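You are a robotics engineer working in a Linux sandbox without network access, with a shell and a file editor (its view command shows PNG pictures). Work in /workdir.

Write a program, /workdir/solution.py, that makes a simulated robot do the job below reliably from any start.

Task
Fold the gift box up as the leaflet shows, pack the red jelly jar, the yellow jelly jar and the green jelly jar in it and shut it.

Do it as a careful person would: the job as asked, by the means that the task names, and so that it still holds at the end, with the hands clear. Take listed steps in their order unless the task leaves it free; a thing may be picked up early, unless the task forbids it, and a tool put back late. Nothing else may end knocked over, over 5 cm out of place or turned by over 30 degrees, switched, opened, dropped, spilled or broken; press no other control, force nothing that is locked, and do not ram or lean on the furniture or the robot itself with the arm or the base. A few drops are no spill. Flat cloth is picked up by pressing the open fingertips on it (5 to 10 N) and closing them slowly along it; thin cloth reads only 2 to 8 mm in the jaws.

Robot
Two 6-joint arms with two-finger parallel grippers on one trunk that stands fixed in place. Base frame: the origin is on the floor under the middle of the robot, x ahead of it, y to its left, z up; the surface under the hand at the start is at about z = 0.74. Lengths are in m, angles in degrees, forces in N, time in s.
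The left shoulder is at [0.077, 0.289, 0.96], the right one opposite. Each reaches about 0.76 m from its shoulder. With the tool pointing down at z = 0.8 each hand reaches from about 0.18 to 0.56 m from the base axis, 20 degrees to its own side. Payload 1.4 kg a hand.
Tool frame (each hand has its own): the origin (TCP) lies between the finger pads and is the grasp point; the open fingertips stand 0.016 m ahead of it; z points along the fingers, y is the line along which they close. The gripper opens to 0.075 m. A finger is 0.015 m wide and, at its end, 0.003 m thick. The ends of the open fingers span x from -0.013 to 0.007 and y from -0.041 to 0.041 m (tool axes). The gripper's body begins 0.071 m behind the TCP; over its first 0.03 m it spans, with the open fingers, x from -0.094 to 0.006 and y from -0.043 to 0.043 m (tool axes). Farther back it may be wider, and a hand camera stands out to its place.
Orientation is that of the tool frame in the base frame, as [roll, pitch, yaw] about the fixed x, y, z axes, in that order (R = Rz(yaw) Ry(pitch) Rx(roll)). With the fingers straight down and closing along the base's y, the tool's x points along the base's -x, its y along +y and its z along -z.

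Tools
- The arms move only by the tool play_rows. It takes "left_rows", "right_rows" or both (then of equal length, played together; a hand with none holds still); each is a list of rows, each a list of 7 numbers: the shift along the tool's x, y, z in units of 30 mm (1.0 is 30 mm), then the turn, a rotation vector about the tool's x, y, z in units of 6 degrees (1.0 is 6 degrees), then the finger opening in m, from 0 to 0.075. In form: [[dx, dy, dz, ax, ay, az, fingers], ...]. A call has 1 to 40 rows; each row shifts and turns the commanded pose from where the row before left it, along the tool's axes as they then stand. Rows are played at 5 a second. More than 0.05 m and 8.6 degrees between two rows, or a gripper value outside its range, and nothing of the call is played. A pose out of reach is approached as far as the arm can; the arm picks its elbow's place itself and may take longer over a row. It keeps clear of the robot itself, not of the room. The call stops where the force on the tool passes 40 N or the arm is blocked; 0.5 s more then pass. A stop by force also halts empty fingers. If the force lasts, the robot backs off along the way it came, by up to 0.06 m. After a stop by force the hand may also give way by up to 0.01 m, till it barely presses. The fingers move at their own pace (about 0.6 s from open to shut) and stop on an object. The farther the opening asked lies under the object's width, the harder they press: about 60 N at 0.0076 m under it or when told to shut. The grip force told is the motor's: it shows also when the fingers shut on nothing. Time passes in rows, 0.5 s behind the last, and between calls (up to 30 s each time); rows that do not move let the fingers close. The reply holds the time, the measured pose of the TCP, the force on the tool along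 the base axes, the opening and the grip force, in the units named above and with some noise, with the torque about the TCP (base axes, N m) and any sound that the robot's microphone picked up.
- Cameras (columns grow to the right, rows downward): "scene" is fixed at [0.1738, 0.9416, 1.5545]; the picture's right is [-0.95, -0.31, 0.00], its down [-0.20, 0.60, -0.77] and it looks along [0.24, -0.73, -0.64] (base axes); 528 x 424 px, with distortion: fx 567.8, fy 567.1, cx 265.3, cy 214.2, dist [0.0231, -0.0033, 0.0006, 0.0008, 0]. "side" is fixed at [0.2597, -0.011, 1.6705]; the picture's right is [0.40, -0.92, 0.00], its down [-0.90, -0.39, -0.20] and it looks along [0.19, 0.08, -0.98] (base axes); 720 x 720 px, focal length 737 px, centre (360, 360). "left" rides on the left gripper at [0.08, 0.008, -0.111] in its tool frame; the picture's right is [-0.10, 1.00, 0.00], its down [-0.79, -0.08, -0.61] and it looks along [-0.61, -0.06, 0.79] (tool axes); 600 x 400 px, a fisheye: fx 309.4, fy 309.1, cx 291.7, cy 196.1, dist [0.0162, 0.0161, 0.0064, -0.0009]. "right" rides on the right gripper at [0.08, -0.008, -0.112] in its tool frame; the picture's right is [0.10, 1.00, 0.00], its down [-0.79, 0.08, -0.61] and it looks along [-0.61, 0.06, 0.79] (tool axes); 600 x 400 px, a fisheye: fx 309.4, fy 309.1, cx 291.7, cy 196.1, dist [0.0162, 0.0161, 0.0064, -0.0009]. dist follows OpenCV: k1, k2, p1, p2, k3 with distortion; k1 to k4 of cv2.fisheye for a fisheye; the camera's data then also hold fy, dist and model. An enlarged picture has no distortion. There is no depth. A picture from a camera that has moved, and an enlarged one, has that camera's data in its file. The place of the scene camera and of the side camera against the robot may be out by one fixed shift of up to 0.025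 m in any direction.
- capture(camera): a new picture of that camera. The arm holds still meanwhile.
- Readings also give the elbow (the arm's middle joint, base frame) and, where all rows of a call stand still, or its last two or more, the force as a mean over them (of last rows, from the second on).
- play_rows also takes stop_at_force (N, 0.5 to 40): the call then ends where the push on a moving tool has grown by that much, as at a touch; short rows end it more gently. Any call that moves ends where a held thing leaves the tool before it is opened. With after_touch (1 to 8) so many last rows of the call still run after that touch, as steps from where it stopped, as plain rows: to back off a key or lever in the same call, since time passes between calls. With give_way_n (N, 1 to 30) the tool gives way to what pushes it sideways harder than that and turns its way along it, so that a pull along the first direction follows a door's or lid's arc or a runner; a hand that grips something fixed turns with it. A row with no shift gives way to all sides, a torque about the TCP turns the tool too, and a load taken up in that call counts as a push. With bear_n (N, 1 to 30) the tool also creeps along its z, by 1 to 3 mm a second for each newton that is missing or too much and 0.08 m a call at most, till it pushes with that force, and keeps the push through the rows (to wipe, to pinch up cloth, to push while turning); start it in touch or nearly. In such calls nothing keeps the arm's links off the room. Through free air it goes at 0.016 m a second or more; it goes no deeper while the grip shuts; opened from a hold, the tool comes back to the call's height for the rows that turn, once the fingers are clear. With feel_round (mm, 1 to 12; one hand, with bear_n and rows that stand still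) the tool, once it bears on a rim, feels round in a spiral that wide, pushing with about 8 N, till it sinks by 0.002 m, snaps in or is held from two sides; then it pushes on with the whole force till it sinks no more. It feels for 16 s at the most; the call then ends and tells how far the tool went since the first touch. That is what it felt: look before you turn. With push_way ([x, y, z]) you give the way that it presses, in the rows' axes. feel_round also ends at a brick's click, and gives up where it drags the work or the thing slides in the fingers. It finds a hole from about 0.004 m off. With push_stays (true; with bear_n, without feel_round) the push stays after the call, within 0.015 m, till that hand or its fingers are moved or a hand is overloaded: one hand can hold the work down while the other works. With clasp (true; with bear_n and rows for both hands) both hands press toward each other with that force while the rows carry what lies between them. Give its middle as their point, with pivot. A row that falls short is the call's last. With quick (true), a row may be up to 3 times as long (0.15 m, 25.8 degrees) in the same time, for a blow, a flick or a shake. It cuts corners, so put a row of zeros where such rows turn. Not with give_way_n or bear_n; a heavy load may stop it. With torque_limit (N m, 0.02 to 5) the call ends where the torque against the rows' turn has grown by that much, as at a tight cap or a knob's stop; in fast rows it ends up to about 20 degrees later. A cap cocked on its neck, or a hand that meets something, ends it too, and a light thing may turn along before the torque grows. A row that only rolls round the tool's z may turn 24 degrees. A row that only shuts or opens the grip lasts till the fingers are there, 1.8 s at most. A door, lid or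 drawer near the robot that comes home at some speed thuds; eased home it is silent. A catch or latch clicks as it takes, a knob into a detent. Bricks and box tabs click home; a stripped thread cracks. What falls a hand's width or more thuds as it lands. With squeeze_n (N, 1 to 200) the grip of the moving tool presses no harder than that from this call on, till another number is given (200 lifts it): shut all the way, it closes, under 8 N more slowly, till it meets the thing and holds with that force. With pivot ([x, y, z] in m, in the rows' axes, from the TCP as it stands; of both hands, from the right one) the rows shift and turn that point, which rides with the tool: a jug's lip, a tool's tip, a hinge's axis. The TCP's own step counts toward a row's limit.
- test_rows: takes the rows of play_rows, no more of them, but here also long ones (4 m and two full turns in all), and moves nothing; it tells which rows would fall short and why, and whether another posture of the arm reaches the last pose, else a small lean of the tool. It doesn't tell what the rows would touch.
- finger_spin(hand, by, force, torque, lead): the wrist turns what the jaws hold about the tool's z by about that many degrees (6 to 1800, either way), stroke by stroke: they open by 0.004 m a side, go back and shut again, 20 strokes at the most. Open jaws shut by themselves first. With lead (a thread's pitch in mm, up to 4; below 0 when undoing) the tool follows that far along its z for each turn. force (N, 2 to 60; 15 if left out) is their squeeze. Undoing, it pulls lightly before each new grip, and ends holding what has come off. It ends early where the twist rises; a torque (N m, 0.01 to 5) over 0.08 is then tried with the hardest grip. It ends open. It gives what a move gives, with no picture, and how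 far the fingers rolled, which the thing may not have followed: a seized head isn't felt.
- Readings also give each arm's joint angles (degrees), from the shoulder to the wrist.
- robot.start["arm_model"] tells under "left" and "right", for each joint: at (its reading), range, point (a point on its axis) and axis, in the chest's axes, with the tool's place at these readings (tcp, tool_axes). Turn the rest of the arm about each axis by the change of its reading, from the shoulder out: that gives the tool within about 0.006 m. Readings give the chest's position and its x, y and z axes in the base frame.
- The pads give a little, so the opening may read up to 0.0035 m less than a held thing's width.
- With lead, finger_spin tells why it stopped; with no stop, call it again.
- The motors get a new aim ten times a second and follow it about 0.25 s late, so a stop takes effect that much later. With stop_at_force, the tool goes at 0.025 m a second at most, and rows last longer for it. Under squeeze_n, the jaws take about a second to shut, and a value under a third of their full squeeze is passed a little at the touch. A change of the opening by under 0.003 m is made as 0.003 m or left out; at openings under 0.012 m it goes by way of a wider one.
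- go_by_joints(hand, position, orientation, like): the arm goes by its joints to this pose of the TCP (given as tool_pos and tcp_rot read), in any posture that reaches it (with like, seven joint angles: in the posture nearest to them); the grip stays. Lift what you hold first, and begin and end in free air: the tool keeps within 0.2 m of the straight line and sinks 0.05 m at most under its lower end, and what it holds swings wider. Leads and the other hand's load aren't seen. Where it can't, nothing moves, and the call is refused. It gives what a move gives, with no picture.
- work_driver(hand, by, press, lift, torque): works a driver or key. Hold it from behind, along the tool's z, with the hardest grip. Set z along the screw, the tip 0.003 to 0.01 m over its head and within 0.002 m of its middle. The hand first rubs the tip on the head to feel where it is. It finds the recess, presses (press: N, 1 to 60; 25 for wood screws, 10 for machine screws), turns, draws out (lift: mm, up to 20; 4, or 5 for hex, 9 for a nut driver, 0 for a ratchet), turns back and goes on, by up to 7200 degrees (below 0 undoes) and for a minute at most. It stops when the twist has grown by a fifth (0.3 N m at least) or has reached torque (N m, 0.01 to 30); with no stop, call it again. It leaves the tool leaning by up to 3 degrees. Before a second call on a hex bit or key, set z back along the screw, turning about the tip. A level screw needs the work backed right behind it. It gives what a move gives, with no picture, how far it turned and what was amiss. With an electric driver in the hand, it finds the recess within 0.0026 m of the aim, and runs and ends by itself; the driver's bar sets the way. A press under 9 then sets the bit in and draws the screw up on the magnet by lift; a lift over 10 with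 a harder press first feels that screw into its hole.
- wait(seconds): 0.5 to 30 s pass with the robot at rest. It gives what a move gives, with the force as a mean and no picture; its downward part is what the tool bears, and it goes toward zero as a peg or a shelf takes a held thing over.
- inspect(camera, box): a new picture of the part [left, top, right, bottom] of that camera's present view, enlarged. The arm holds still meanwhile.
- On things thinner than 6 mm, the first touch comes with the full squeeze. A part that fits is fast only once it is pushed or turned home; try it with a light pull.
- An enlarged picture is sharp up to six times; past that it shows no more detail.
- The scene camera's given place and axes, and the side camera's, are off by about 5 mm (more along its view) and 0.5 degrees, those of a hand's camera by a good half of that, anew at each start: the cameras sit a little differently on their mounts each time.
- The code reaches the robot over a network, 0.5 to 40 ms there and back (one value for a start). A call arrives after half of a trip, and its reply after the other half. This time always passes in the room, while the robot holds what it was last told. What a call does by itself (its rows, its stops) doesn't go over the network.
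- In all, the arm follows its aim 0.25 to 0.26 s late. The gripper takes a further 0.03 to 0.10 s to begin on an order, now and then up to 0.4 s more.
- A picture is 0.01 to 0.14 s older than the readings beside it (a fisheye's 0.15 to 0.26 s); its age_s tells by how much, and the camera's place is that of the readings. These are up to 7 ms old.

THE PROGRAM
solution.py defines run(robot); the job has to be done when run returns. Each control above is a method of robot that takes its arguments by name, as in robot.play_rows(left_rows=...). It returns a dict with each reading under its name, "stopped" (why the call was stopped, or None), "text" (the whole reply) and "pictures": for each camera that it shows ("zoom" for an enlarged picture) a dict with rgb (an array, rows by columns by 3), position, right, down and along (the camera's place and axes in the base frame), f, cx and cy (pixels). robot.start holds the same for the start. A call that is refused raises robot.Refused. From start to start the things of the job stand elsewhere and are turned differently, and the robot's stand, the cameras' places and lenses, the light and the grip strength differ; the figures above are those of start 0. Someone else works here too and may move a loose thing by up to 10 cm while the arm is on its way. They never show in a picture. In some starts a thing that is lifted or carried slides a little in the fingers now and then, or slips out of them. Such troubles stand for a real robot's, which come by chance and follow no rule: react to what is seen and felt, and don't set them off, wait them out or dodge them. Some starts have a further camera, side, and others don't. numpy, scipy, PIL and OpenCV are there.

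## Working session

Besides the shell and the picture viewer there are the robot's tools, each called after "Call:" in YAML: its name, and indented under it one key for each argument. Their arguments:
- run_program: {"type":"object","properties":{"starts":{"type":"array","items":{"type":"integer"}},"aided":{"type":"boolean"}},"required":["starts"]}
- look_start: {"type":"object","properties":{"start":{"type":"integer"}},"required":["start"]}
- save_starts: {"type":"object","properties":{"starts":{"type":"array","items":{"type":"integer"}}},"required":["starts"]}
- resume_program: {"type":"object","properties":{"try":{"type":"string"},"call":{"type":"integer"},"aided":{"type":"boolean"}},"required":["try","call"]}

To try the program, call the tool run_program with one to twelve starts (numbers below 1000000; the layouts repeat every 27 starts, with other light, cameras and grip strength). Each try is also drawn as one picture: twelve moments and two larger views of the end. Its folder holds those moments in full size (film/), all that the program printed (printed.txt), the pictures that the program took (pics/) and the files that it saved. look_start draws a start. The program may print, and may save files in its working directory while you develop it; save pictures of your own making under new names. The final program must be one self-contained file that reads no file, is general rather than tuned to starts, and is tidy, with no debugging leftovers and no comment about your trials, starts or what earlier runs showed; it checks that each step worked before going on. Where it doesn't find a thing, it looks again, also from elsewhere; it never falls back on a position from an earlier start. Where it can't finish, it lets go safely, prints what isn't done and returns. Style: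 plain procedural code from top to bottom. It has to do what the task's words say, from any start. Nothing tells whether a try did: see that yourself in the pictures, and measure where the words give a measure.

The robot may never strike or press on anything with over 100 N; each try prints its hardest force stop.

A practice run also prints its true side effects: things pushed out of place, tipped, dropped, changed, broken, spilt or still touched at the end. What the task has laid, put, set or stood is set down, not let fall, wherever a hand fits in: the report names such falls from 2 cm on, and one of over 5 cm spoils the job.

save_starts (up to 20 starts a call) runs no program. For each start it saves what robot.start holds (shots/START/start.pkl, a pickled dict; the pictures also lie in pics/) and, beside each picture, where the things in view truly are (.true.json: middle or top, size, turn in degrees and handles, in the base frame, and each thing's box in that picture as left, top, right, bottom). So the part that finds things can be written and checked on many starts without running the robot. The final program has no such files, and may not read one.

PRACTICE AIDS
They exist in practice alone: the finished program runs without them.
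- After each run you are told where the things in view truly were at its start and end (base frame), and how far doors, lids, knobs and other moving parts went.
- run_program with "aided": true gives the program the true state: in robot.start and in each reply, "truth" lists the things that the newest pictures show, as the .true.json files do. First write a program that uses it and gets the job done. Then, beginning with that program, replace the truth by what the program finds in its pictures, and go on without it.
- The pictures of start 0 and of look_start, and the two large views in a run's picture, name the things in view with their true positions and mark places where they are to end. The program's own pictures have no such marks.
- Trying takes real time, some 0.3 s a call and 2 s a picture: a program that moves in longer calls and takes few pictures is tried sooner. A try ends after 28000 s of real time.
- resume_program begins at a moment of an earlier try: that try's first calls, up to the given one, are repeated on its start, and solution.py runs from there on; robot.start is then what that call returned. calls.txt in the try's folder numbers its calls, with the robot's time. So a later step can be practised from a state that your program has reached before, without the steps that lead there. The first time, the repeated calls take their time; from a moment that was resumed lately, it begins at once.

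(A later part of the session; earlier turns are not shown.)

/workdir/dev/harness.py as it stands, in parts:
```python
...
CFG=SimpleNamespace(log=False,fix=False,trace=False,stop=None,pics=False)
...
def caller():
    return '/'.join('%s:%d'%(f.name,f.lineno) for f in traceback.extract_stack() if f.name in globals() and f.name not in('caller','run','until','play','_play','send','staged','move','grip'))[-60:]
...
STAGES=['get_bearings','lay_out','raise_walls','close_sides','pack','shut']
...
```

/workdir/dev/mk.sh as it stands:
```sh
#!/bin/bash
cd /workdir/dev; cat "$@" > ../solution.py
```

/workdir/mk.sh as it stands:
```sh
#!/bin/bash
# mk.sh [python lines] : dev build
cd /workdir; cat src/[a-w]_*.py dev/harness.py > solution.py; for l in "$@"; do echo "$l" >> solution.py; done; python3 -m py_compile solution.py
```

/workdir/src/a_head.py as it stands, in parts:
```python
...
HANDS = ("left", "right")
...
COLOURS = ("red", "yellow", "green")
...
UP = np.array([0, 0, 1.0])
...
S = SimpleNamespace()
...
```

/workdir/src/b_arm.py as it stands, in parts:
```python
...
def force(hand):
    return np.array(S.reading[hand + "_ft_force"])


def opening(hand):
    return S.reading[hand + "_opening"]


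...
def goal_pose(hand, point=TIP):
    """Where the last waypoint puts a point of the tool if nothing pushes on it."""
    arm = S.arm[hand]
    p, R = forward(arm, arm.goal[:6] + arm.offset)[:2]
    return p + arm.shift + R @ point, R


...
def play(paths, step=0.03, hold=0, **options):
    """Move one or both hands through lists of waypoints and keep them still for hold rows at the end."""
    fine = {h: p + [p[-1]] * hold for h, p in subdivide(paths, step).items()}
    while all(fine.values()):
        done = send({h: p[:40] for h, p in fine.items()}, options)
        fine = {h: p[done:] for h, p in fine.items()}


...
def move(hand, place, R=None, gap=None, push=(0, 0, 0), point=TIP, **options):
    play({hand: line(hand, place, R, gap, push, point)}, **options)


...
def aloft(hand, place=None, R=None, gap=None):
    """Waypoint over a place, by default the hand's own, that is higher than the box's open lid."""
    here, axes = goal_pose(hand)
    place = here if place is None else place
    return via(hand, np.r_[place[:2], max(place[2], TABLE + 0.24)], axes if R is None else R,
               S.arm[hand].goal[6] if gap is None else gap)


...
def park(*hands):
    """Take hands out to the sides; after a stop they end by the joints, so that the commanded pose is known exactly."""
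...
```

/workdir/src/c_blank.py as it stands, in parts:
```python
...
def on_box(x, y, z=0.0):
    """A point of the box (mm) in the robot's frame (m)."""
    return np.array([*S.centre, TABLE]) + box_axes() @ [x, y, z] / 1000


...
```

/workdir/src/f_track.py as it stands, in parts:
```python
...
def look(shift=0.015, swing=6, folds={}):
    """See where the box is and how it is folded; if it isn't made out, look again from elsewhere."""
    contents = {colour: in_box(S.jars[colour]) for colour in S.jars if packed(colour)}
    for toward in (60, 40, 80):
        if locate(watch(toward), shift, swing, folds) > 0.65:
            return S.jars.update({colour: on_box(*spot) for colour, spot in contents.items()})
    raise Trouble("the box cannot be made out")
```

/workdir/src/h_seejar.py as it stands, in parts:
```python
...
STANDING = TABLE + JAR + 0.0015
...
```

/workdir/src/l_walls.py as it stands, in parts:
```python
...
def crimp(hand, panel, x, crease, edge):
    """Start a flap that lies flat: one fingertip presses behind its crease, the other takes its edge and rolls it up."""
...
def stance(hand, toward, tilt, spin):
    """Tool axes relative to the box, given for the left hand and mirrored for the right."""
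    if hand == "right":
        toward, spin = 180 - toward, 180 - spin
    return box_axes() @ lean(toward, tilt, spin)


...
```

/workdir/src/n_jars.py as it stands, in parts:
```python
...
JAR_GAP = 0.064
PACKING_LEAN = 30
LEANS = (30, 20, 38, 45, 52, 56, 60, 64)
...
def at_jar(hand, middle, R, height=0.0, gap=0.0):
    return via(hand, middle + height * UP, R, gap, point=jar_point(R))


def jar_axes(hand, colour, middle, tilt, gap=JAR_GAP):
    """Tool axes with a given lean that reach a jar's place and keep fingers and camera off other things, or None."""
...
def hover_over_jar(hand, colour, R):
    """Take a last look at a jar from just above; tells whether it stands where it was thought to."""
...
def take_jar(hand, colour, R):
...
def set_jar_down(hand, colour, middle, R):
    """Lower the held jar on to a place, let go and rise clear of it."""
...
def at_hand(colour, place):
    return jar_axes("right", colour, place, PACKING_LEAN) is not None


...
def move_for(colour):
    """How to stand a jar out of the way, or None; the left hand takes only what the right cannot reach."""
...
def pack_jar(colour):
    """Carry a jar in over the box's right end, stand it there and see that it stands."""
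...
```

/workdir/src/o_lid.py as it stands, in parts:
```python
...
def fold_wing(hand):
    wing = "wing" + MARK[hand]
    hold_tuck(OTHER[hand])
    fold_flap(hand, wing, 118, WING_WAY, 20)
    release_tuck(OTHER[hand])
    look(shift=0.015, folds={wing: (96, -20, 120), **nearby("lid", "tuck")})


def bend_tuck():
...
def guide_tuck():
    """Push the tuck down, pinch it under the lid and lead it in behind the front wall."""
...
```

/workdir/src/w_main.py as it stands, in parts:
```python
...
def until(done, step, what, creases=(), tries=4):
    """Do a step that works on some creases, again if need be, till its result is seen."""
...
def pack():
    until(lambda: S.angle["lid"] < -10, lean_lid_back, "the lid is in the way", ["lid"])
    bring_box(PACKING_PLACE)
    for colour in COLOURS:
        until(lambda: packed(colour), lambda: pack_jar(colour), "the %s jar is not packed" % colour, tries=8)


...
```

Call:
run_program:
  starts: [290,292,293]
  aided: true

```text
start 290: the program ran to its end; ended at 1144 s after 589 calls; force stops 0; side effects: none; picture: runs/125_start290/film.png
truly, at the start (base frame, m): gift box middle [0.42, 0.295, 0.741], turned -139.0 degrees; red jelly jar middle [0.553, -0.087, 0.761], turned 157.0 degrees; gift box inside top [0.422, 0.292, 0.742], turned -139.0 degrees; yellow jelly jar middle [0.472, -0.104, 0.761], turned 60.0 degrees; green jelly jar middle [0.385, -0.138, 0.761], turned -92.0 degrees; gift box right front ear middle [0.285, 0.281, 0.741], turned to -0.0 degrees (shut 90.0, open 0.0); gift box right outer wall middle [0.33, 0.216, 0.741], turned to -0.0 degrees (shut 90.0, open 0.0); gift box right wall top middle [0.306, 0.195, 0.741], turned to -0.0 degrees (shut 90.0, open 0.0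); gift box right inner wall middle [0.283, 0.175, 0.741], turned to -0.0 degrees (shut 90.0, open 0.0); gift box front wall middle [0.367, 0.355, 0.741], turned to -0.0 degrees (shut 90.0, open 0.0); gift box right back ear middle [0.389, 0.163, 0.741], turned to -0.0 degrees (shut 90.0, open 0.0); gift box back wall middle [0.473, 0.235, 0.741], turned to -0.0 degrees (shut 90.0, open 0.0); gift box right lid wing middle [0.448, 0.106, 0.741], turned to -0.0 degrees (shut 90.0, open 0.0); gift box left front ear middle [0.451, 0.427, 0.741], turned to -0.0 degrees (shut 90.0, open 0.0); gift box lid middle [0.525, 0.176, 0.741], turned to 0.0 degrees (shut 90.0, open 0.0); gift box left outer wall middle [0.51, 0.374, 0.741], turned to -0.0 degrees (shut 90.0, open 0.0)
truly, at the end (base frame, m): gift box middle [0.413, 0.042, 0.741], turned -87.0 degrees; red jelly jar middle [0.412, 0.089, 0.763], turned -165.0 degrees; gift box inside top [0.417, 0.042, 0.742], turned -87.0 degrees; yellow jelly jar middle [0.414, 0.041, 0.763], turned 126.0 degrees; green jelly jar middle [0.416, -0.004, 0.763], turned -26.0 degrees; gift box left wall top middle [0.409, 0.131, 0.799], turned to 89.1 degrees (shut 90.0, open 0.0); gift box left front ear middle [0.38, 0.129, 0.769], turned to 89.4 degrees (shut 90.0, open 0.0); gift box left outer wall middle [0.409, 0.133, 0.77], turned to 89.5 degrees (shut 90.0, open 0.0); gift box left inner wall middle [0.409, 0.128, 0.771], turned to 90.1 degrees (shut 90.0, open 0.0); gift box left lid wing middle [0.409, 0.121, 0.776], turned to 99.0 degrees (shut 90.0, open 0.0); gift box left back ear middle [0.437, 0.132, 0.768], turned to 89.5 degrees (shut 90.0, open 0.0); gift box right wall top middle [0.417, -0.047, 0.799],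 turned to 91.4 degrees (shut 90.0, open 0.0); gift box lid middle [0.413, 0.042, 0.797], turned to 91.1 degrees (shut 90.0, open 0.0); gift box front wall middle [0.362, 0.04, 0.77], turned to 89.1 degrees (shut 90.0, open 0.0); gift box tuck flap middle [0.364, 0.04, 0.769], turned to 88.5 degrees (shut 90.0, open 0.0); gift box right front ear middle [0.388, -0.048, 0.769], turned to 89.4 degrees (shut 90.0, open 0.0)
truly, parts that move: gift box right front ear turns from 90 (shut) to 0 (open) degrees: -0 at the start, -21.4 to 166.9 on the way, 89.4 at the end; gift box right outer wall turns from 90 (shut) to 0 (open) degrees: -0 at the start, -0.1 to 89.6 on the way, 89.5 at the end; gift box right wall top turns from 90 (shut) to 0 (open) degrees: -0 at the start, -0 to 100.2 on the way, 91.4 at the end; gift box right inner wall turns from 90 (shut) to 0 (open) degrees: -0 at the start, -0 to 96.9 on the way, 87.8 at the end; gift box front wall turns from 90 (shut) to 0 (open) degrees: -0 at the start, -0 to 146.9 on the way, 89.1 at the end; gift box right back ear turns from 90 (shut) to 0 (open) degrees: -0 at the start, -21.2 to 158.9 on the way, 89.5 at the end; gift box back wall turns from 90 (shut) to 0 (open) degrees: -0 at the start, -0.2 to 149.8 on the way, 91.3 at the end; gift box right lid wing turns from 90 (shut) to 0 (open) degrees: -0 at the start, -0 to 172 on the way, 99.2 at the end
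d in row 6 (right hand): the held thing left the tool; the commanded pose is now the measured one']
#43 shut_lid bk=92 lid=90 | c [414.  42.] -87.1 | tuck=84 | err [-2.5  0.7] -0.2 top+-5 frE-+5 bkE-+3 sh 0.99 
      @588 t1143
      @588 t1143
DONE
fr=90 bk=92 lid=90 tuck=46 frE+=89 bkE+=89 wing+=99 outer+=90 top+=91 inner+=88 frE-=89 bkE-=90 wing-=99 outer-=90 top-=89 inner-=90
cpu 31 real 857

start 292: the program ran to its end; ended at 1122 s after 591 calls; force stops 1, the hardest at 40 N; side effects: none; picture: runs/125_start292/film.png
truly, at the start (base frame, m): gift box middle [0.447, 0.056, 0.741], turned -126.0 degrees; red jelly jar middle [0.582, -0.149, 0.763], turned -95.0 degrees; gift box inside top [0.45, 0.053, 0.742], turned -126.0 degrees; yellow jelly jar middle [0.348, -0.142, 0.763], turned -157.0 degrees; green jelly jar middle [0.623, -0.027, 0.763], turned -88.0 degrees; gift box front wall middle [0.383, 0.102, 0.741], turned to -0.0 degrees (shut 90.0, open 0.0); gift box right front ear middle [0.319, 0.012, 0.741], turned to -0.0 degrees (shut 90.0, open 0.0); gift box right outer wall middle [0.376, -0.041, 0.741], turned to 0.0 degrees (shut 90.0, open 0.0); gift box left front ear middle [0.449, 0.191, 0.741], turned to -0.0 degrees (shut 90.0, open 0.0); gift box right wall top middle [0.358, -0.067, 0.741], turned to -0.1 degrees (shut 90.0, open 0.0); gift box right inner wall middle [0.34, -0.091, 0.741], turned to -0.0 degrees (shut 90.0, open 0.0); gift box left outer wall middle [0.518, 0.153, 0.741], turned to -0.0 degrees (shut 90.0, open 0.0); gift box back wall middle [0.512, 0.008, 0.741], turned to 0.0 degrees (shut 90.0, open 0.0); gift box right back ear middle [0.445, -0.08, 0.741], turned to 0.0 degrees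 (shut 90.0, open 0.0); gift box left wall top middle [0.536, 0.178, 0.741], turned to -0.0 degrees (shut 90.0, open 0.0); gift box left back ear middle [0.576, 0.099, 0.741], turned to 0.0 degrees (shut 90.0, open 0.0)
truly, at the end (base frame, m): gift box middle [0.398, 0.041, 0.741], turned -89.0 degrees; red jelly jar middle [0.393, 0.086, 0.763], turned -8.0 degrees; gift box inside top [0.402, 0.042, 0.742], turned -89.0 degrees; yellow jelly jar middle [0.396, 0.042, 0.763], turned -60.0 degrees; green jelly jar middle [0.397, -0.01, 0.763], turned -10.0 degrees; gift box left wall top middle [0.396, 0.13, 0.799], turned to 90.2 degrees (shut 90.0, open 0.0); gift box left front ear middle [0.367, 0.129, 0.769], turned to 89.4 degrees (shut 90.0, open 0.0); gift box left outer wall middle [0.396, 0.132, 0.77], turned to 89.5 degrees (shut 90.0, open 0.0); gift box left inner wall middle [0.396, 0.127, 0.771], turned to 89.1 degrees (shut 90.0, open 0.0); gift box left lid wing middle [0.396, 0.121, 0.776], turned to 98.9 degrees (shut 90.0, open 0.0); gift box left back ear middle [0.424, 0.131, 0.768], turned to 89.5 degrees (shut 90.0, open 0.0); gift box right wall top middle [0.4, -0.047, 0.799], turned to 88.2 degrees (shut 90.0, open 0.0); gift box right front ear middle [0.371, -0.048, 0.769], turned to 89.4 degrees (shut 90.0, open 0.0); gift box lid middle [0.398, 0.041, 0.797], turned to 91.1 degrees (shut 90.0, open 0.0); gift box front wall middle [0.347, 0.04, 0.77], turned to 89.1 degrees (shut 90.0, open 0.0); gift box tuck flap middle [0.349, 0.04, 0.769], turned to 88.5 degrees (shut 90.0, open 0.0)
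truly, parts that move: gift box front wall turns from 90 (shut) to 0 (open) degrees: -0 at the start, -0 to 148.2 on the way, 89.1 at the end; gift box right front ear turns from 90 (shut) to 0 (open) degrees: -0 at the start, -25.2 to 166.7 on the way, 89.4 at the end; gift box right outer wall turns from 90 (shut) to 0 (open) degrees: 0 at the start, -0.1 to 90.3 on the way, 89.5 at the end; gift box left front ear turns from 90 (shut) to 0 (open) degrees: -0 at the start, -25.2 to 167.9 on the way, 89.4 at the end; gift box right wall top turns from 90 (shut) to 0 (open) degrees: -0.1 at the start, -0.1 to 100.3 on the way, 88.2 at the end; gift box right inner wall turns from 90 (shut) to 0 (open) degrees: -0 at the start, -0 to 104.9 on the way, 91 at the end; gift box left outer wall turns from 90 (shut) to 0 (open) degrees: -0 at the start, -0.2 to 89.6 on the way, 89.5 at the end; gift box back wall turns from 90 (shut) to 0 (open) degrees: 0 at the start, -0.2 to 148.5 on the way, 91.3 at the end
e_tuck:1694 ['stopped in row 11 (right hand): the held thing left the tool; the commanded pose is now the measured one']
#47 shut_lid lid=92 | c [404.  42.] -88.8 | tuck=84 | err [-0.8  0.2] 0.2 frE-+4 sh 1.00 
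      @590 t1120
      @590 t1120
DONE
fr=90 bk=89 lid=92 tuck=45 frE+=89 bkE+=90 wing+=99 outer+=90 top+=88 inner+=91 frE-=89 bkE-=89 wing-=99 outer-=90 top-=90 inner-=89
cpu 36 real 863

start 293: the program ran to its end; ended at 1170 s after 599 calls; force stops 0; side effects: none; picture: runs/125_start293/film.png
truly, at the start (base frame, m): gift box middle [0.412, 0.128, 0.741], turned -95.0 degrees; red jelly jar middle [0.345, -0.113, 0.761], turned 53.0 degrees; gift box inside top [0.416, 0.128, 0.742], turned -95.0 degrees; yellow jelly jar middle [0.459, -0.099, 0.761], turned -148.0 degrees; green jelly jar middle [0.479, -0.187, 0.761], turned 122.0 degrees; gift box right inner wall middle [0.397, -0.053, 0.741], turned to -0.0 degrees (shut 90.0, open 0.0); gift box front wall middle [0.333, 0.134, 0.741], turned to -0.0 degrees (shut 90.0, open 0.0); gift box right wall top middle [0.399, -0.023, 0.741], turned to -0.0 degrees (shut 90.0, open 0.0); gift box left front ear middle [0.343, 0.245, 0.741], turned to -0.0 degrees (shut 90.0, open 0.0); gift box right front ear middle [0.325, 0.024, 0.741], turned to -0.0 degrees (shut 90.0, open 0.0); gift box right outer wall middle [0.402, 0.008, 0.741], turned to 0.0 degrees (shut 90.0, open 0.0); gift box left outer wall middle [0.422, 0.247, 0.741], turned to 0.0 degrees (shut 90.0, open 0.0); gift box left wall top middle [0.424, 0.279, 0.741], turned to -0.0 degrees (shut 90.0, open 0.0); gift box right back ear middle [0.481, 0.011, 0.741], turned to -0.0 degrees (shut 90.0, open 0.0); gift box back wall middle [0.492, 0.121, 0.741], turned to 0.0 degrees (shut 90.0, open 0.0); gift box left inner wall middle [0.427, 0.309, 0.741], turned to -0.0 degrees (shut 90.0, open 0.0)
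truly, at the end (base frame, m): gift box middle [0.399, 0.041, 0.741], turned -89.0 degrees; red jelly jar middle [0.396, 0.085, 0.763], turned 125.0 degrees; yellow jelly jar middle [0.397, 0.042, 0.763], turned -84.0 degrees; green jelly jar middle [0.397, -0.004, 0.763], turned -155.0 degrees; gift box left wall top middle [0.398, 0.13, 0.799], turned to 89.6 degrees (shut 90.0, open 0.0); gift box left front ear middle [0.369, 0.129, 0.769], turned to 89.4 degrees (shut 90.0, open 0.0); gift box left outer wall middle [0.398, 0.132, 0.77], turned to 89.5 degrees (shut 90.0, open 0.0); gift box left inner wall middle [0.398, 0.127, 0.771], turned to 89.7 degrees (shut 90.0, open 0.0); gift box left lid wing middle [0.398, 0.12, 0.776], turned to 99.1 degrees (shut 90.0, open 0.0); gift box left back ear middle [0.426, 0.13, 0.768], turned to 89.5 degrees (shut 90.0, open 0.0); gift box right wall top middle [0.399, -0.048, 0.799], turned to 88.6 degrees (shut 90.0, open 0.0); gift box right front ear middle [0.37, -0.048, 0.769], turned to 89.4 degrees (shut 90.0, open 0.0); gift box right outer wall middle [0.399, -0.05, 0.77], turned to 89.5 degrees (shut 90.0, open 0.0); gift box right inner wall middle [0.399, -0.045, 0.771], turned to 90.7 degrees (shut 90.0, open 0.0); gift box lid middle [0.398, 0.041, 0.797], turned to 91.1 degrees (shut 90.0, open 0.0); gift box front wall middle [0.347, 0.04, 0.77], turned to 89.1 degrees (shut 90.0, open 0.0)
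truly, parts that move: gift box right inner wall turns from 90 (shut) to 0 (open) degrees: -0 at the start, -0 to 107.1 on the way, 90.7 at the end; gift box front wall turns from 90 (shut) to 0 (open) degrees: -0 at the start, -0 to 143.1 on the way, 89.1 at the end; gift box right wall top turns from 90 (shut) to 0 (open) degrees: -0 at the start, -0 to 100.5 on the way, 88.6 at the end; gift box left front ear turns from 90 (shut) to 0 (open) degrees: -0 at the start, -10.6 to 167.2 on the way, 89.4 at the end; gift box right front ear turns from 90 (shut) to 0 (open) degrees: -0 at the start, -10.6 to 167 on the way, 89.4 at the end; gift box right outer wall turns from 90 (shut) to 0 (open) degrees: 0 at the start, -1.5 to 90 on the way, 89.5 at the end; gift box left outer wall turns from 90 (shut) to 0 (open) degrees: 0 at the start, 0 to 90.4 on the way, 89.5 at the end; gift box left wall top turns from 90 (shut) to 0 (open) degrees: -0 at the start, -0 to 99.8 on the way, 89.6 at the end
pped in row 6 (right hand): the held thing left the tool; the commanded pose is now the measured one']
#45 shut_lid bk=92 lid=90 | c [400.  37.] -89.7 | tuck=84 | err [-3.1 -0.8] -0.3 bk-3 lid+4 bkE+-3 sh 1.00 
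      @598 t1169
      @598 t1169
DONE
fr=90 bk=92 lid=90 tuck=45 frE+=89 bkE+=90 wing+=99 outer+=90 top+=89 inner+=91 frE-=89 bkE-=89 wing-=99 outer-=90 top-=90 inner-=90
cpu 33 real 862
```

```bash
cd /workdir && grep -h "40 N\|limit" -B1 runs/125_start292/printed.txt | cut -c1-200; grep -n "close_side\|roll_side\|lean_lid\|place_box\|pack_jar" -A1 runs/125_start293/printed.txt | grep "#\|@" | cut -c1-110 | tail -16; grep -n "def crimp" -A12 solution.py | cut -c1-110 | tail -6; cat dev/x9.py
```

```text
      @226 t359
   ! 234 raise_walls:1805/prepare_walls:1798/crimp:1144 ['stopped in row 11 (left hand): the force on the tool passed its limit at 40 N (the readings are from after the stop); the commanded pose is no
Trying again, as a move was cut short (stopped in row 11 (left hand): the force on the tool passed its limit at 40 N (the readings are from after the stop); the commanded pose is now the measured one)
38:#23 place_box  | c [422.  38.] -89.7 |  | err [-0.4 -0.2] 0.1  sh 1.00 
39-      @352 t627
45:#26 roll_side fr=89 bk=88 frE-=89 bkE-=89 outer-=90 top-=90 inner-=90 | c [421.  35.] -89.9 |  | err [-0.8 
46-      @420 t774
48:#27 roll_side frE+=89 outer+=90 top+=89 inner+=90 | c [422.  38.] -89.3 |  | err [-1.4  0. ] -0.0  sh 0.99 
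49-      @446 t828
51:#28 lean_lid_back lid=-20 tuck=8 | c [422.  37.] -89.3 |  | err [-1.2 -0.2] -0.2  sh 0.99 
52-      @461 t860
53:#29 place_box  | c [397.  37.] -89.7 |  | err [0.  0.3] 0.1  sh 0.99 
54-      @474 t884
56:#32 pack_jar bkE+=89 | c [397.  37.] -89.7 |  | err [-0.3  0.4] 0.1  sh 1.00 
57-      @492 t923
60:#35 pack_jar  | c [397.  37.] -89.7 |  | err [0.1 0.6] 0.1  sh 0.99 
61-      @510 t960
68:#41 pack_jar  | c [397.  37.] -89.7 |  | err [-0.   0.6] 0.0  sh 1.00 
69-      @545 t1033
1137-    hover({hand: (place, R, inner)}, WIDE)
1138-    place = land(hand, place, R, inner)
1139-    play({hand: [aim(hand, place + R @ (TIP - inner), R, WIDE, -14 * UP)]}, step=0.004)
1140-    grip(hand, width + 0.005, hold=5, squeeze_n=30)
1141-    inner = finger(flat, opening(hand) + 0.002, outward)
1142-    place = where(hand, inner)[0]
def x():
    CFG.trace=CFG.log=CFG.pics=True; CFG.half=0.16; CFG.at=(-80,0,40)
    global watch
    _w=watch
    def watch(*a):
        CFG.trace=CFG.log=False; return _w(*a)
    roll_side('left'); print(' '*2100); raise SystemExit
STAGES[3]='x'
```

```bash
cd /workdir && cat > dev/x10.py <<'E'
def x():
    global send
    _s=send
    def send(fine,options):
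        if 'crimp' not in caller() or 'hover' in caller() or 'watch' in caller() or 'park' in caller() or 'land' in caller(): return _s(fine,options)
        out=[]
        n=len(fine['left'])
        try:
            for i in range(0,n,2):
                _s({'left':fine['left'][i:i+2]},options); out.append('%s o%.0f'%(np.round(force('left')).astype(int),opening('left')*1000))
        finally: print(caller().split('/')[-1],' '.join(out))
        return 40
    crimp("left", "tuck", -20, 208.7, 260.2)
    crimp("left", "front", -48, -51, -108.3)
    raise SystemExit
STAGES[2]='x'
E
./mk.sh "$(cat dev/x10.py)"; grep -n "@22" runs/125_start292/printed.txt
```

```text
25:      @226 t359
26:      @226 t359
```

Call:
resume_program:
  try: "125_start292"
  call: 226
  aided: true

```text
start 292: the program ran to its end; ended at 427 s after 56 calls; force stops 0; side effects: none; picture: runs/126_start292/film.png
truly, at the start (base frame, m): gift box middle [0.447, 0.056, 0.741], turned -126.0 degrees; red jelly jar middle [0.582, -0.149, 0.763], turned -95.0 degrees; gift box inside top [0.45, 0.053, 0.742], turned -126.0 degrees; yellow jelly jar middle [0.348, -0.142, 0.763], turned -157.0 degrees; green jelly jar middle [0.623, -0.027, 0.763], turned -88.0 degrees; gift box front wall middle [0.383, 0.102, 0.741], turned to -0.0 degrees (shut 90.0, open 0.0); gift box right front ear middle [0.319, 0.012, 0.741], turned to -0.0 degrees (shut 90.0, open 0.0); gift box right outer wall middle [0.376, -0.041, 0.741], turned to 0.0 degrees (shut 90.0, open 0.0); gift box left front ear middle [0.449, 0.191, 0.741], turned to -0.0 degrees (shut 90.0, open 0.0); gift box right wall top middle [0.358, -0.067, 0.741], turned to -0.1 degrees (shut 90.0, open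 0.0); gift box right inner wall middle [0.34, -0.091, 0.741], turned to -0.0 degrees (shut 90.0, open 0.0); gift box left outer wall middle [0.518, 0.153, 0.741], turned to -0.0 degrees (shut 90.0, open 0.0); gift box back wall middle [0.512, 0.008, 0.741], turned to 0.0 degrees (shut 90.0, open 0.0); gift box right back ear middle [0.445, -0.08, 0.741], turned to 0.0 degrees (shut 90.0, open 0.0); gift box left wall top middle [0.536, 0.178, 0.741], turned to -0.0 degrees (shut 90.0, open 0.0); gift box left back ear middle [0.576, 0.099, 0.741], turned to 0.0 degrees (shut 90.0, open 0.0)
truly, at the end (base frame, m): gift box middle [0.416, 0.044, 0.741], turned -3.0 degrees; red jelly jar middle [0.574, -0.184, 0.761], turned -101.0 degrees; gift box inside top [0.417, 0.048, 0.742], turned -3.0 degrees; yellow jelly jar middle [0.507, -0.184, 0.761], turned -137.0 degrees; green jelly jar middle [0.586, -0.122, 0.761], turned -83.0 degrees; gift box tuck flap middle [0.429, 0.277, 0.749], turned to 16.9 degrees (shut 90.0, open 0.0); gift box left lid wing middle [0.321, 0.209, 0.741], turned to 0.5 degrees (shut 90.0, open 0.0); gift box lid middle [0.425, 0.203, 0.741], turned to -0.0 degrees (shut 90.0, open 0.0); gift box left back ear middle [0.31, 0.128, 0.741], turned to 0.4 degrees (shut 90.0, open 0.0); gift box back wall middle [0.42, 0.124, 0.741], turned to 0.0 degrees (shut 90.0, open 0.0); gift box right lid wing middle [0.529, 0.198, 0.741], turned to 0.6 degrees (shut 90.0, open 0.0); gift box left inner wall middle [0.235, 0.053, 0.741], turned to -0.0 degrees (shut 90.0, open 0.0); gift box left wall top middle [0.265, 0.052, 0.741], turned to 0.2 degrees (shut 90.0, open 0.0); gift box left outer wall middle [0.296, 0.05, 0.741], turned to 0.1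 degrees (shut 90.0, open 0.0); gift box left front ear middle [0.302, -0.029, 0.742], turned to 0.4 degrees (shut 90.0, open 0.0)
truly, parts that move: gift box front wall turns from 90 (shut) to 0 (open) degrees: -0 at the start, -0 to 7.5 on the way, 2.4 at the end; gift box right front ear turns from 90 (shut) to 0 (open) degrees: -0 at the start, -0 to 0.2 on the way, 0.2 at the end; gift box right outer wall turns from 90 (shut) to 0 (open) degrees: 0 at the start, 0 to 0.1 on the way, 0 at the end; gift box left front ear turns from 90 (shut) to 0 (open) degrees: -0 at the start, -0 to 0.4 on the way, 0.4 at the end; gift box right wall top turns from 90 (shut) to 0 (open) degrees: -0.1 at the start, -0.1 to -0 on the way, 0 at the end; gift box right inner wall turns from 90 (shut) to 0 (open) degrees: -0 at the start, -0 to -0 on the way, 0 at the end; gift box left outer wall turns from 90 (shut) to 0 (open) degrees: -0 at the start, -0.2 to 0.3 on the way, 0.1 at the end; gift box back wall turns from 90 (shut) to 0 (open) degrees: 0 at the start, -0.4 to 0 on the way, 0 at the end
resumed 125_start292_226 359.4_262.6_397.3_996.3_259.9_-397.7_990.9 359.4_262.7_397.4_996.1_260.0_-397.9_990.9
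crimp:1139 [ 0 -1 16] o75
crimp:1140 [ 0  0 17] o58 [-1  1 15] o58 [ 0  0 16] o58
crimp:1143 [ 2 -1 22] o57 [ 1 -2 25] o57
crimp:1144 [ 2  1 24] o57 [ 1  0 19] o56 [ 1 -1 22] o55 [ 2  0 18] o50 [ 1  0 17] o50 [ 1  0 18] o50 [ 1 -1 18] o50
crimp:1147 [1 1 7] o55 [-1  1  2] o62 [ 0  0 -1] o65 [ 1  0 -1] o65
crimp:1148 [ 0  0 -1] o65 [ 0 -1  0] o65
#22 crimp tuck=17 | c [421.  39.] -3.0 |  | err [-0.2  1.6] 0.2  sh 0.98 
      @253 t392
crimp:1139 [ 1  1 13] o75 [-2  2 15] o75
crimp:1140 [ 1 -1 16] o64 [ 1 -1 17] o64 [ 2 -2 18] o64
crimp:1143 [ 1 -2 22] o64 [ 1  2 23] o64 [ 0  2 24] o64
crimp:1144 [ 1 -1 20] o64 [ 1  0 19] o56 [ 1  0 18] o55 [ 0 -2 17] o55 [-1  0 17] o55 [ 0  0 16] o55 [ 0 -1 16] o55
crimp:1147 [-1 -1  6] o59 [ 0 -1  3] o66 [ 0 -1  0] o72 [ 1  0 -2] o72 [ 0 -1 -2] o72
crimp:1148 [ 0  0 -2] o72 [ 0 -1 -2] o72
#23 crimp fr=2 | c [422.  45.] -3.0 |  | err [-0.3  1.2] -0.0  sh 0.97 
      @282 t427
```

```bash
cd /workdir && cat > dev/x11.py <<'E'
def displace(colour,to):
    old=S.jars[colour].copy(); to=np.array([*to,STANDING])
    play({"right": [at_jar("right", on_box(210, -25, 100), stance("right", 0, PACKING_LEAN, 0), 0.04, JAR_GAP)]}, step=0.04)
    for tilt in LEANS:
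        a,b=jar_axes('right',colour,old,tilt),jar_axes('right',colour,to,tilt,0.05)
        if a is not None and b is not None: break
    else: print('cannot displace',colour); return
    print('displace',colour,old,to,tilt,'at hand',at_hand(colour,to))
    for _ in range(3):
        if hover_over_jar('right',colour,a): break
    take_jar('right',colour,a); play({'right':[at_jar('right',to,b,0.06)]}); set_jar_down('right',colour,to,b)
    play({'right':[aloft('right')]}); park('right'); S.jars[colour]=old
def x():
    print({c:np.round(p,3) for c,p in S.jars.items()})
    far=max(COLOURS,key=lambda c:S.jars[c][0]+S.jars[c][1]); near=min(COLOURS,key=lambda c:S.jars[c][0])
    displace(far,(0.685,-0.10)); displace(near,(0.45,-0.115))
    pack()
    for hand in HANDS[::-1]: fold_wing(hand)
    bend_tuck(); guide_tuck(); move("right", goal_pose("right")[0] + 0.07 * UP); look(shift=0.015, folds={"lid": (90, 0, 93), "tuck": (90, 30, 100)})
    until(lid_shut, shut_lid, "the lid is not shut", ["lid", "tuck"])
STAGES[4:]=['x']
E
./mk.sh "$(cat dev/x11.py)"
```

```text
(no output)
```

Call:
resume_program:
  try: "125_start293"
  call: 474
  aided: true

```text
start 293: the program ran to its end; ended at 1207 s after 151 calls; force stops 0; side effects: none; picture: runs/127_start293/film.png
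truly, at the start (base frame, m): gift box middle [0.412, 0.128, 0.741], turned -95.0 degrees; red jelly jar middle [0.345, -0.113, 0.761], turned 53.0 degrees; gift box inside top [0.416, 0.128, 0.742], turned -95.0 degrees; yellow jelly jar middle [0.459, -0.099, 0.761], turned -148.0 degrees; green jelly jar middle [0.479, -0.187, 0.761], turned 122.0 degrees; gift box right inner wall middle [0.397, -0.053, 0.741], turned to -0.0 degrees (shut 90.0, open 0.0); gift box front wall middle [0.333, 0.134, 0.741], turned to -0.0 degrees (shut 90.0, open 0.0); gift box right wall top middle [0.399, -0.023, 0.741], turned to -0.0 degrees (shut 90.0, open 0.0); gift box left front ear middle [0.343, 0.245, 0.741], turned to -0.0 degrees (shut 90.0, open 0.0); gift box right front ear middle [0.325, 0.024, 0.741], turned to -0.0 degrees (shut 90.0, open 0.0); gift box right outer wall middle [0.402, 0.008, 0.741], turned to 0.0 degrees (shut 90.0, open 0.0); gift box left outer wall middle [0.422, 0.247, 0.741], turned to 0.0 degrees (shut 90.0, open 0.0); gift box left wall top middle [0.424, 0.279, 0.741], turned to -0.0 degrees (shut 90.0, open 0.0); gift box right back ear middle [0.481, 0.011, 0.741], turned to -0.0 degrees (shut 90.0, open 0.0); gift box back wall middle [0.492, 0.121, 0.741], turned to 0.0 degrees (shut 90.0, open 0.0); gift box left inner wall middle [0.427, 0.309, 0.741], turned to -0.0 degrees (shut 90.0, open 0.0)
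truly, at the end (base frame, m): gift box middle [0.431, 0.054, 0.741], turned -60.0 degrees; red jelly jar middle [0.408, 0.093, 0.763], turned 146.0 degrees; yellow jelly jar middle [0.429, 0.05, 0.763], turned -95.0 degrees; green jelly jar middle [0.453, 0.014, 0.763], turned -131.0 degrees; gift box left lid wing middle [0.436, 0.178, 0.847], turned to 1.1 degrees (shut 90.0, open 0.0); gift box left wall top middle [0.387, 0.131, 0.799], turned to 89.7 degrees (shut 90.0, open 0.0); gift box left outer wall middle [0.386, 0.133, 0.77], turned to 89.5 degrees (shut 90.0, open 0.0); gift box left back ear middle [0.411, 0.145, 0.768], turned to 89.5 degrees (shut 90.0, open 0.0); gift box left inner wall middle [0.388, 0.128, 0.771], turned to 89.6 degrees (shut 90.0, open 0.0); gift box left front ear middle [0.362, 0.116, 0.768], turned to 89.5 degrees (shut 90.0, open 0.0); gift box tuck flap middle [0.507, 0.098, 0.919], turned to 9.9 degrees (shut 90.0, open 0.0); gift box lid middle [0.489, 0.088, 0.846], turned to -19.8 degrees (shut 90.0, open 0.0); cross bar middle [0.408, 0.739, 0.748], turned 0.0 degrees; gift box back wall middle [0.475, 0.08, 0.77], turned to 90.7 degrees (shut 90.0, open 0.0)
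truly, parts that move: gift box right inner wall turns from 90 (shut) to 0 (open) degrees: -0 at the start, -0 to 107.1 on the way, 90.6 at the end; gift box front wall turns from 90 (shut) to 0 (open) degrees: -0 at the start, -0 to 143.1 on the way, 89.8 at the end; gift box right wall top turns from 90 (shut) to 0 (open) degrees: -0 at the start, -0 to 100.5 on the way, 88.7 at the end; gift box left front ear turns from 90 (shut) to 0 (open) degrees: -0 at the start, -10.6 to 167.2 on the way, 89.5 at the end; gift box right front ear turns from 90 (shut) to 0 (open) degrees: -0 at the start, -10.6 to 167 on the way, 89.4 at the end; gift box right outer wall turns from 90 (shut) to 0 (open) degrees: 0 at the start, -1.5 to 90 on the way, 89.5 at the end; gift box left outer wall turns from 90 (shut) to 0 (open) degrees: 0 at the start, 0 to 90.4 on the way, 89.5 at the end; gift box left wall top turns from 90 (shut) to 0 (open) degrees: -0 at the start, -0 to 99.8 on the way, 89.7 at the end
 None true [ 0.452 -0.112  0.761] err None 0
#53 pack_jar  | c [447.  45.] -56.3 |  | err [ 1.2 -0.4] 0.2 bkE-+4 sh 0.98 
      @611 t1178
NOT DONE: the right hand cannot reach [ 0.578 -0.011  0.857] ['fold_wing', 'fold_flap', 'at', 'pushing', 'aim']
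fr=90 bk=89 lid=-20 tuck=8 frE+=89 bkE+=89 wing+=-1 outer+=90 top+=89 inner+=91 frE-=89 bkE-=89 wing-=1 outer-=90 top-=90 inner-=90
cpu 10 real 185
```

```bash
cd /workdir && cut -c1-200 runs/127_start293/printed.txt | grep -v "^ *$"
```

```text
resumed 125_start293_474 883.9_261.3_404.0_995.1_273.2_-394.0_991.6 883.9_261.3_404.0_995.0_273.3_-393.8_991.5
{'red': array([ 0.58 , -0.185,  0.762]), 'yellow': array([ 0.592, -0.118,  0.762]), 'green': array([ 0.515, -0.185,  0.762])}
displace yellow [ 0.592 -0.118  0.761] [ 0.685 -0.1    0.761] 52 at hand False
displace green [ 0.515 -0.185  0.761] [ 0.45  -0.115  0.761] 30 at hand True
#31 jar green 0.04 seen [ 0.514 -0.188  0.759] true [ 0.516 -0.182  0.761] err [-2.4 -5.7] 0
#32 jar red 0.04 seen [ 0.579 -0.187  0.758] true [ 0.581 -0.182  0.761] err [-1.9 -5.9] 0
#34 pack_jar bkE+=89 | c [402.  37.] -84.0 |  | err [-0.9  0.5] 0.1  sh 1.00 
      @518 t976
#35 jar yellow 0.04 seen None true [ 0.683 -0.093  0.761] err None 0
#38 jar yellow 0.04 seen [ 0.679 -0.097  0.761] true [ 0.683 -0.093  0.761] err [-3.6 -4.3] 0
Trying again, as the right hand missed the yellow jar.
#39 take_stock  | c [402.  37.] -84.0 |  | err [-0.3  0.7] 0.1  sh 1.00 
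      @539 t1019
#40 jar yellow 0.04 seen None true [ 0.647 -0.181  0.761] err None 0
#42 jar yellow 0.25 seen [ 0.643 -0.189  0.762] true [ 0.647 -0.181  0.761] err [-4.6 -7.8] 0
#43 jar yellow 0.04 seen [ 0.643 -0.188  0.761] true [ 0.647 -0.181  0.761] err [-3.9 -7.3] 0
Trying again, as the yellow jar caught on something.
#44 take_stock  | c [453.  34.] -56.1 |  | err [-0.  -0.8] 0.0 bkE-+4 sh 0.92 
      @568 t1083
#45 jar yellow 0.04 seen [ 0.649 -0.192  0.761] true [ 0.653 -0.184  0.761] err [-4.1 -7.7] 0
#47 pack_jar  | c [448.  45.] -56.3 |  | err [ 0.6 -1. ] 0.1 bkE-+4 sh 0.98 
      @586 t1124
#48 jar green 0.04 seen None true [ 0.452 -0.112  0.761] err None 0
#53 pack_jar  | c [447.  45.] -56.3 |  | err [ 1.2 -0.4] 0.2 bkE-+4 sh 0.98 
      @611 t1178
NOT DONE: the right hand cannot reach [ 0.578 -0.011  0.857] ['fold_wing', 'fold_flap', 'at', 'pushing', 'aim']
fr=90 bk=89 lid=-20 tuck=8 frE+=89 bkE+=89 wing+=-1 outer+=90 top+=89 inner+=91 frE-=89 bkE-=89 wing-=1 outer-=90 top-=90 inner-=90
cpu 10 real 185
```

```bash
cd /workdir && cat > dev/x12.py <<'E'
def x():
    CFG.trace=CFG.log=CFG.pics=True; CFG.half=0.25; CFG.at=(100,50,60)
    global watch
    _w=watch
    def watch(*a):
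        CFG.trace=CFG.log=False; return _w(*a)
    S.jars['yellow']=np.array([0.643,-0.189,STANDING]); print(at_hand('yellow',S.jars['yellow']), move_for('yellow') and vars(move_for('yellow')))
    try: pack_jar('yellow')
    except Trouble as t: print(t)
    print(' '*2100); raise SystemExit
STAGES[4:]=['x']
E
./mk.sh "$(cat dev/x12.py)"; tail -3 runs/127_start293/calls.txt; head -2 runs/127_start293/calls.txt
```

```text
623 1201.3 s play_rows
624 1202.9 s play_rows
625 1207.2 s play_rows
1 2.1 s play_rows
2 2.8 s go_by_joints
```

Call:
resume_program:
  try: "127_start293"
  call: 539
  aided: true

```text
start 293: the program ran to its end; ended at 1058 s after 30 calls; force stops 0; side effects: none; picture: runs/128_start293/film.png
truly, at the start (base frame, m): gift box middle [0.412, 0.128, 0.741], turned -95.0 degrees; red jelly jar middle [0.345, -0.113, 0.761], turned 53.0 degrees; gift box inside top [0.416, 0.128, 0.742], turned -95.0 degrees; yellow jelly jar middle [0.459, -0.099, 0.761], turned -148.0 degrees; green jelly jar middle [0.479, -0.187, 0.761], turned 122.0 degrees; gift box right inner wall middle [0.397, -0.053, 0.741], turned to -0.0 degrees (shut 90.0, open 0.0); gift box front wall middle [0.333, 0.134, 0.741], turned to -0.0 degrees (shut 90.0, open 0.0); gift box right wall top middle [0.399, -0.023, 0.741], turned to -0.0 degrees (shut 90.0, open 0.0); gift box left front ear middle [0.343, 0.245, 0.741], turned to -0.0 degrees (shut 90.0, open 0.0); gift box right front ear middle [0.325, 0.024, 0.741], turned to -0.0 degrees (shut 90.0, open 0.0); gift box right outer wall middle [0.402, 0.008, 0.741], turned to 0.0 degrees (shut 90.0, open 0.0); gift box left outer wall middle [0.422, 0.247, 0.741], turned to 0.0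 degrees (shut 90.0, open 0.0); gift box left wall top middle [0.424, 0.279, 0.741], turned to -0.0 degrees (shut 90.0, open 0.0); gift box right back ear middle [0.481, 0.011, 0.741], turned to -0.0 degrees (shut 90.0, open 0.0); gift box back wall middle [0.492, 0.121, 0.741], turned to 0.0 degrees (shut 90.0, open 0.0); gift box left inner wall middle [0.427, 0.309, 0.741], turned to -0.0 degrees (shut 90.0, open 0.0)
truly, at the end (base frame, m): gift box middle [0.401, 0.041, 0.741], turned -84.0 degrees; red jelly jar middle [0.394, 0.087, 0.763], turned 124.0 degrees; gift box inside top [0.405, 0.042, 0.742], turned -84.0 degrees; yellow jelly jar middle [0.399, 0.044, 0.763], turned -131.0 degrees; green jelly jar middle [0.451, -0.108, 0.761], turned 134.0 degrees; gift box left lid wing middle [0.459, 0.152, 0.847], turned to 1.2 degrees (shut 90.0, open 0.0); gift box left wall top middle [0.392, 0.129, 0.799], turned to 89.7 degrees (shut 90.0, open 0.0); gift box left outer wall middle [0.392, 0.132, 0.77], turned to 89.5 degrees (shut 90.0, open 0.0); gift box left inner wall middle [0.392, 0.126, 0.771], turned to 89.5 degrees (shut 90.0, open 0.0); gift box right wall top middle [0.411, -0.047, 0.799], turned to 88.7 degrees (shut 90.0, open 0.0); gift box right lid wing middle [0.482, -0.055, 0.847], turned to -1.2 degrees (shut 90.0, open 0.0); gift box tuck flap middle [0.493, 0.051, 0.918], turned to 8.2 degrees (shut 90.0, open 0.0); gift box right outer wall middle [0.411, -0.049, 0.77], turned to 89.5 degrees (shut 90.0, open 0.0); gift box lid middle [0.47, 0.049, 0.846], turned to -19.7 degrees (shut 90.0, open 0.0); gift box right inner wall middle [0.411, -0.044, 0.771], turned to 90.6 degrees (shut 90.0, open 0.0); gift box front wall middle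 [0.351, 0.036, 0.77], turned to 89.8 degrees (shut 90.0, open 0.0)
truly, parts that move: gift box right inner wall turns from 90 (shut) to 0 (open) degrees: -0 at the start, -0 to 90.6 on the way, 90.6 at the end; gift box front wall turns from 90 (shut) to 0 (open) degrees: -0 at the start, -0 to 89.8 on the way, 89.8 at the end; gift box right wall top turns from 90 (shut) to 0 (open) degrees: -0 at the start, -0 to 88.7 on the way, 88.7 at the end; gift box left front ear turns from 90 (shut) to 0 (open) degrees: -0 at the start, -0 to 89.4 on the way, 89.4 at the end; gift box right front ear turns from 90 (shut) to 0 (open) degrees: -0 at the start, -0 to -0 on the way, -0 at the end; gift box right outer wall turns from 90 (shut) to 0 (open) degrees: 0 at the start, 0 to 89.5 on the way, 89.5 at the end; gift box left outer wall turns from 90 (shut) to 0 (open) degrees: 0 at the start, 0 to 89.5 on the way, 89.5 at the end; gift box left wall top turns from 90 (shut) to 0 (open) degrees: -0 at the start, -0 to 89.8 on the way, 89.7 at the end
] o48.4
      561 pack_jar:1610 r [ 22. -14. 107.] lag[2. 1. 0.] F[ 0.  1. -1.] o64.4
      x:2031/pack_jar:1610  | c [403.  37.] -83.9 r F[ 0.  1. -1.] o64.4
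      564 pack_jar:1612 r [206. -24. 107.] lag[4. 1. 0.] F[2. 0. 0.] o64.4
      x:2031/pack_jar:1612  | c [403.  38.] -83.9 r F[2. 0. 0.] o64.4
#42 pack_jar  | c [403.  38.] -83.9 |  | err [-0.4  0.3] -0.0 bkE+-3 sh 1.00 
      @569 t1058
```

```bash
cd /workdir && cut -c1-150 runs/128_start293/printed.txt | grep -v "^ *$" | grep -v "x:20" | head -24; sed -n '540,562p' runs/127_start293/calls.txt | awk '{printf "%s:%s:%s ",$1,$2,substr($4,1,2)}'
```

```text
resumed 127_start293_539 1019.2_261.7_403.5_995.6_270.8_-392.4_992.0 1019.2_261.8_403.5_995.6_270.9_-392.1_992.1
True {'colour': 'yellow', 'hand': 'right', 'tilt': 30, 'place': array([ 0.58 , -0.185,  0.761]), 'taking': array([[-0.851, -0.187,  0.491],
       [-0.162,  0.982,  0.094],
       [-0.5  , -0.   , -0.866]]), 'putting': array([[-0.846, -0.216,  0.488],
       [-0.187,  0.976,  0.108],
       [-0.5  , -0.   , -0.866]])}
      540 pack_jar:1599 r [203. -21. 138.] lag[1. 4. 1.] F[-1.  1. -1.] o64.0
      542 hover_over_jar:1497 r [258. 203. 103.] lag[5. 0. 0.] F[-1.  0. -0.] o64.0
      pack_jar:1603/hover_over_jar:1497  | c [403.  38.] -84.0 r F[-1.  0. -0.] o64.0
#40 jar yellow 0.04 seen [ 0.644 -0.188  0.761] true [ 0.647 -0.181  0.761] err [-3.1 -7.2] 0
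      545 take_jar:1510 r [250. 225.  18.] lag[-0.  1.  0.] F[-0.  0.  1.] o64.0
      pack_jar:1607/take_jar:1510  | c [403.  38.] -84.0 r F[-0.  0.  1.] o64.0
      547 take_jar:1513 r [250. 225.  17.] lag[ 0.  1. -1.] F[-2. -0.  2.] o40.3
      pack_jar:1607/take_jar:1513  | c [403.  38.] -84.0 r F[-2. -0.  2.] o40.3
      549 take_jar:1517 r [250. 221.  74.] lag[-0. -3. -4.] F[ 2. -0. -2.] o40.3
      pack_jar:1607/take_jar:1517  | c [403.  38.] -84.0 r F[ 2. -0. -2.] o40.3
      551 pack_jar:1608 r [-10.  -8.  94.] lag[-0. -2.  2.] F[-2. -1. -1.] o40.3
      553 set_jar_down:1522 r [-10.  -6.  43.] lag[-0. -4. -1.] F[-1. -0. -1.] o40.3
      pack_jar:1609/set_jar_down:1522  | c [403.  38.] -84.0 r F[-1. -0. -1.] o40.3
      555 set_jar_down:1528 r [-9. -3. 23.] lag[ 1. -1.  4.] F[-1. -1.  6.] o40.3
      pack_jar:1609/set_jar_down:1528  | c [403.  38.] -84.0 r F[-1. -1.  6.] o40.3
      557 set_jar_down:1530 r [-9. -2. 24.] lag[ 0. -0.  6.] F[ 0. -1.  0.] o48.4
      pack_jar:1609/set_jar_down:1530  | c [403.  38.] -84.0 r F[ 0. -1.  0.] o48.4
      559 set_jar_down:1532 r [-9. -1. 93.] lag[0. 1. 4.] F[-1. -1. -1.] o48.4
540:1023.8:pl 541:1029.0:pl 542:1029.0:ca 543:1032.3:pl 544:1032.3:ca 545:1035.3:pl 546:1035.4:ca 547:1039.1:pl 548:1043.7:pl 549:1043.8:ca 550:1046.0:pl 551:1048.9:pl 552:1050.3:pl 553:1055.2:pl 554:1057.4:pl 555:1063.2:pl 556:1065.4:pl 557:1066.9:pl 558:1068.5:pl 559:1069.8:pl 560:1070.6:pl 561:1071.9:pl 562:1072.9:pl 
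```

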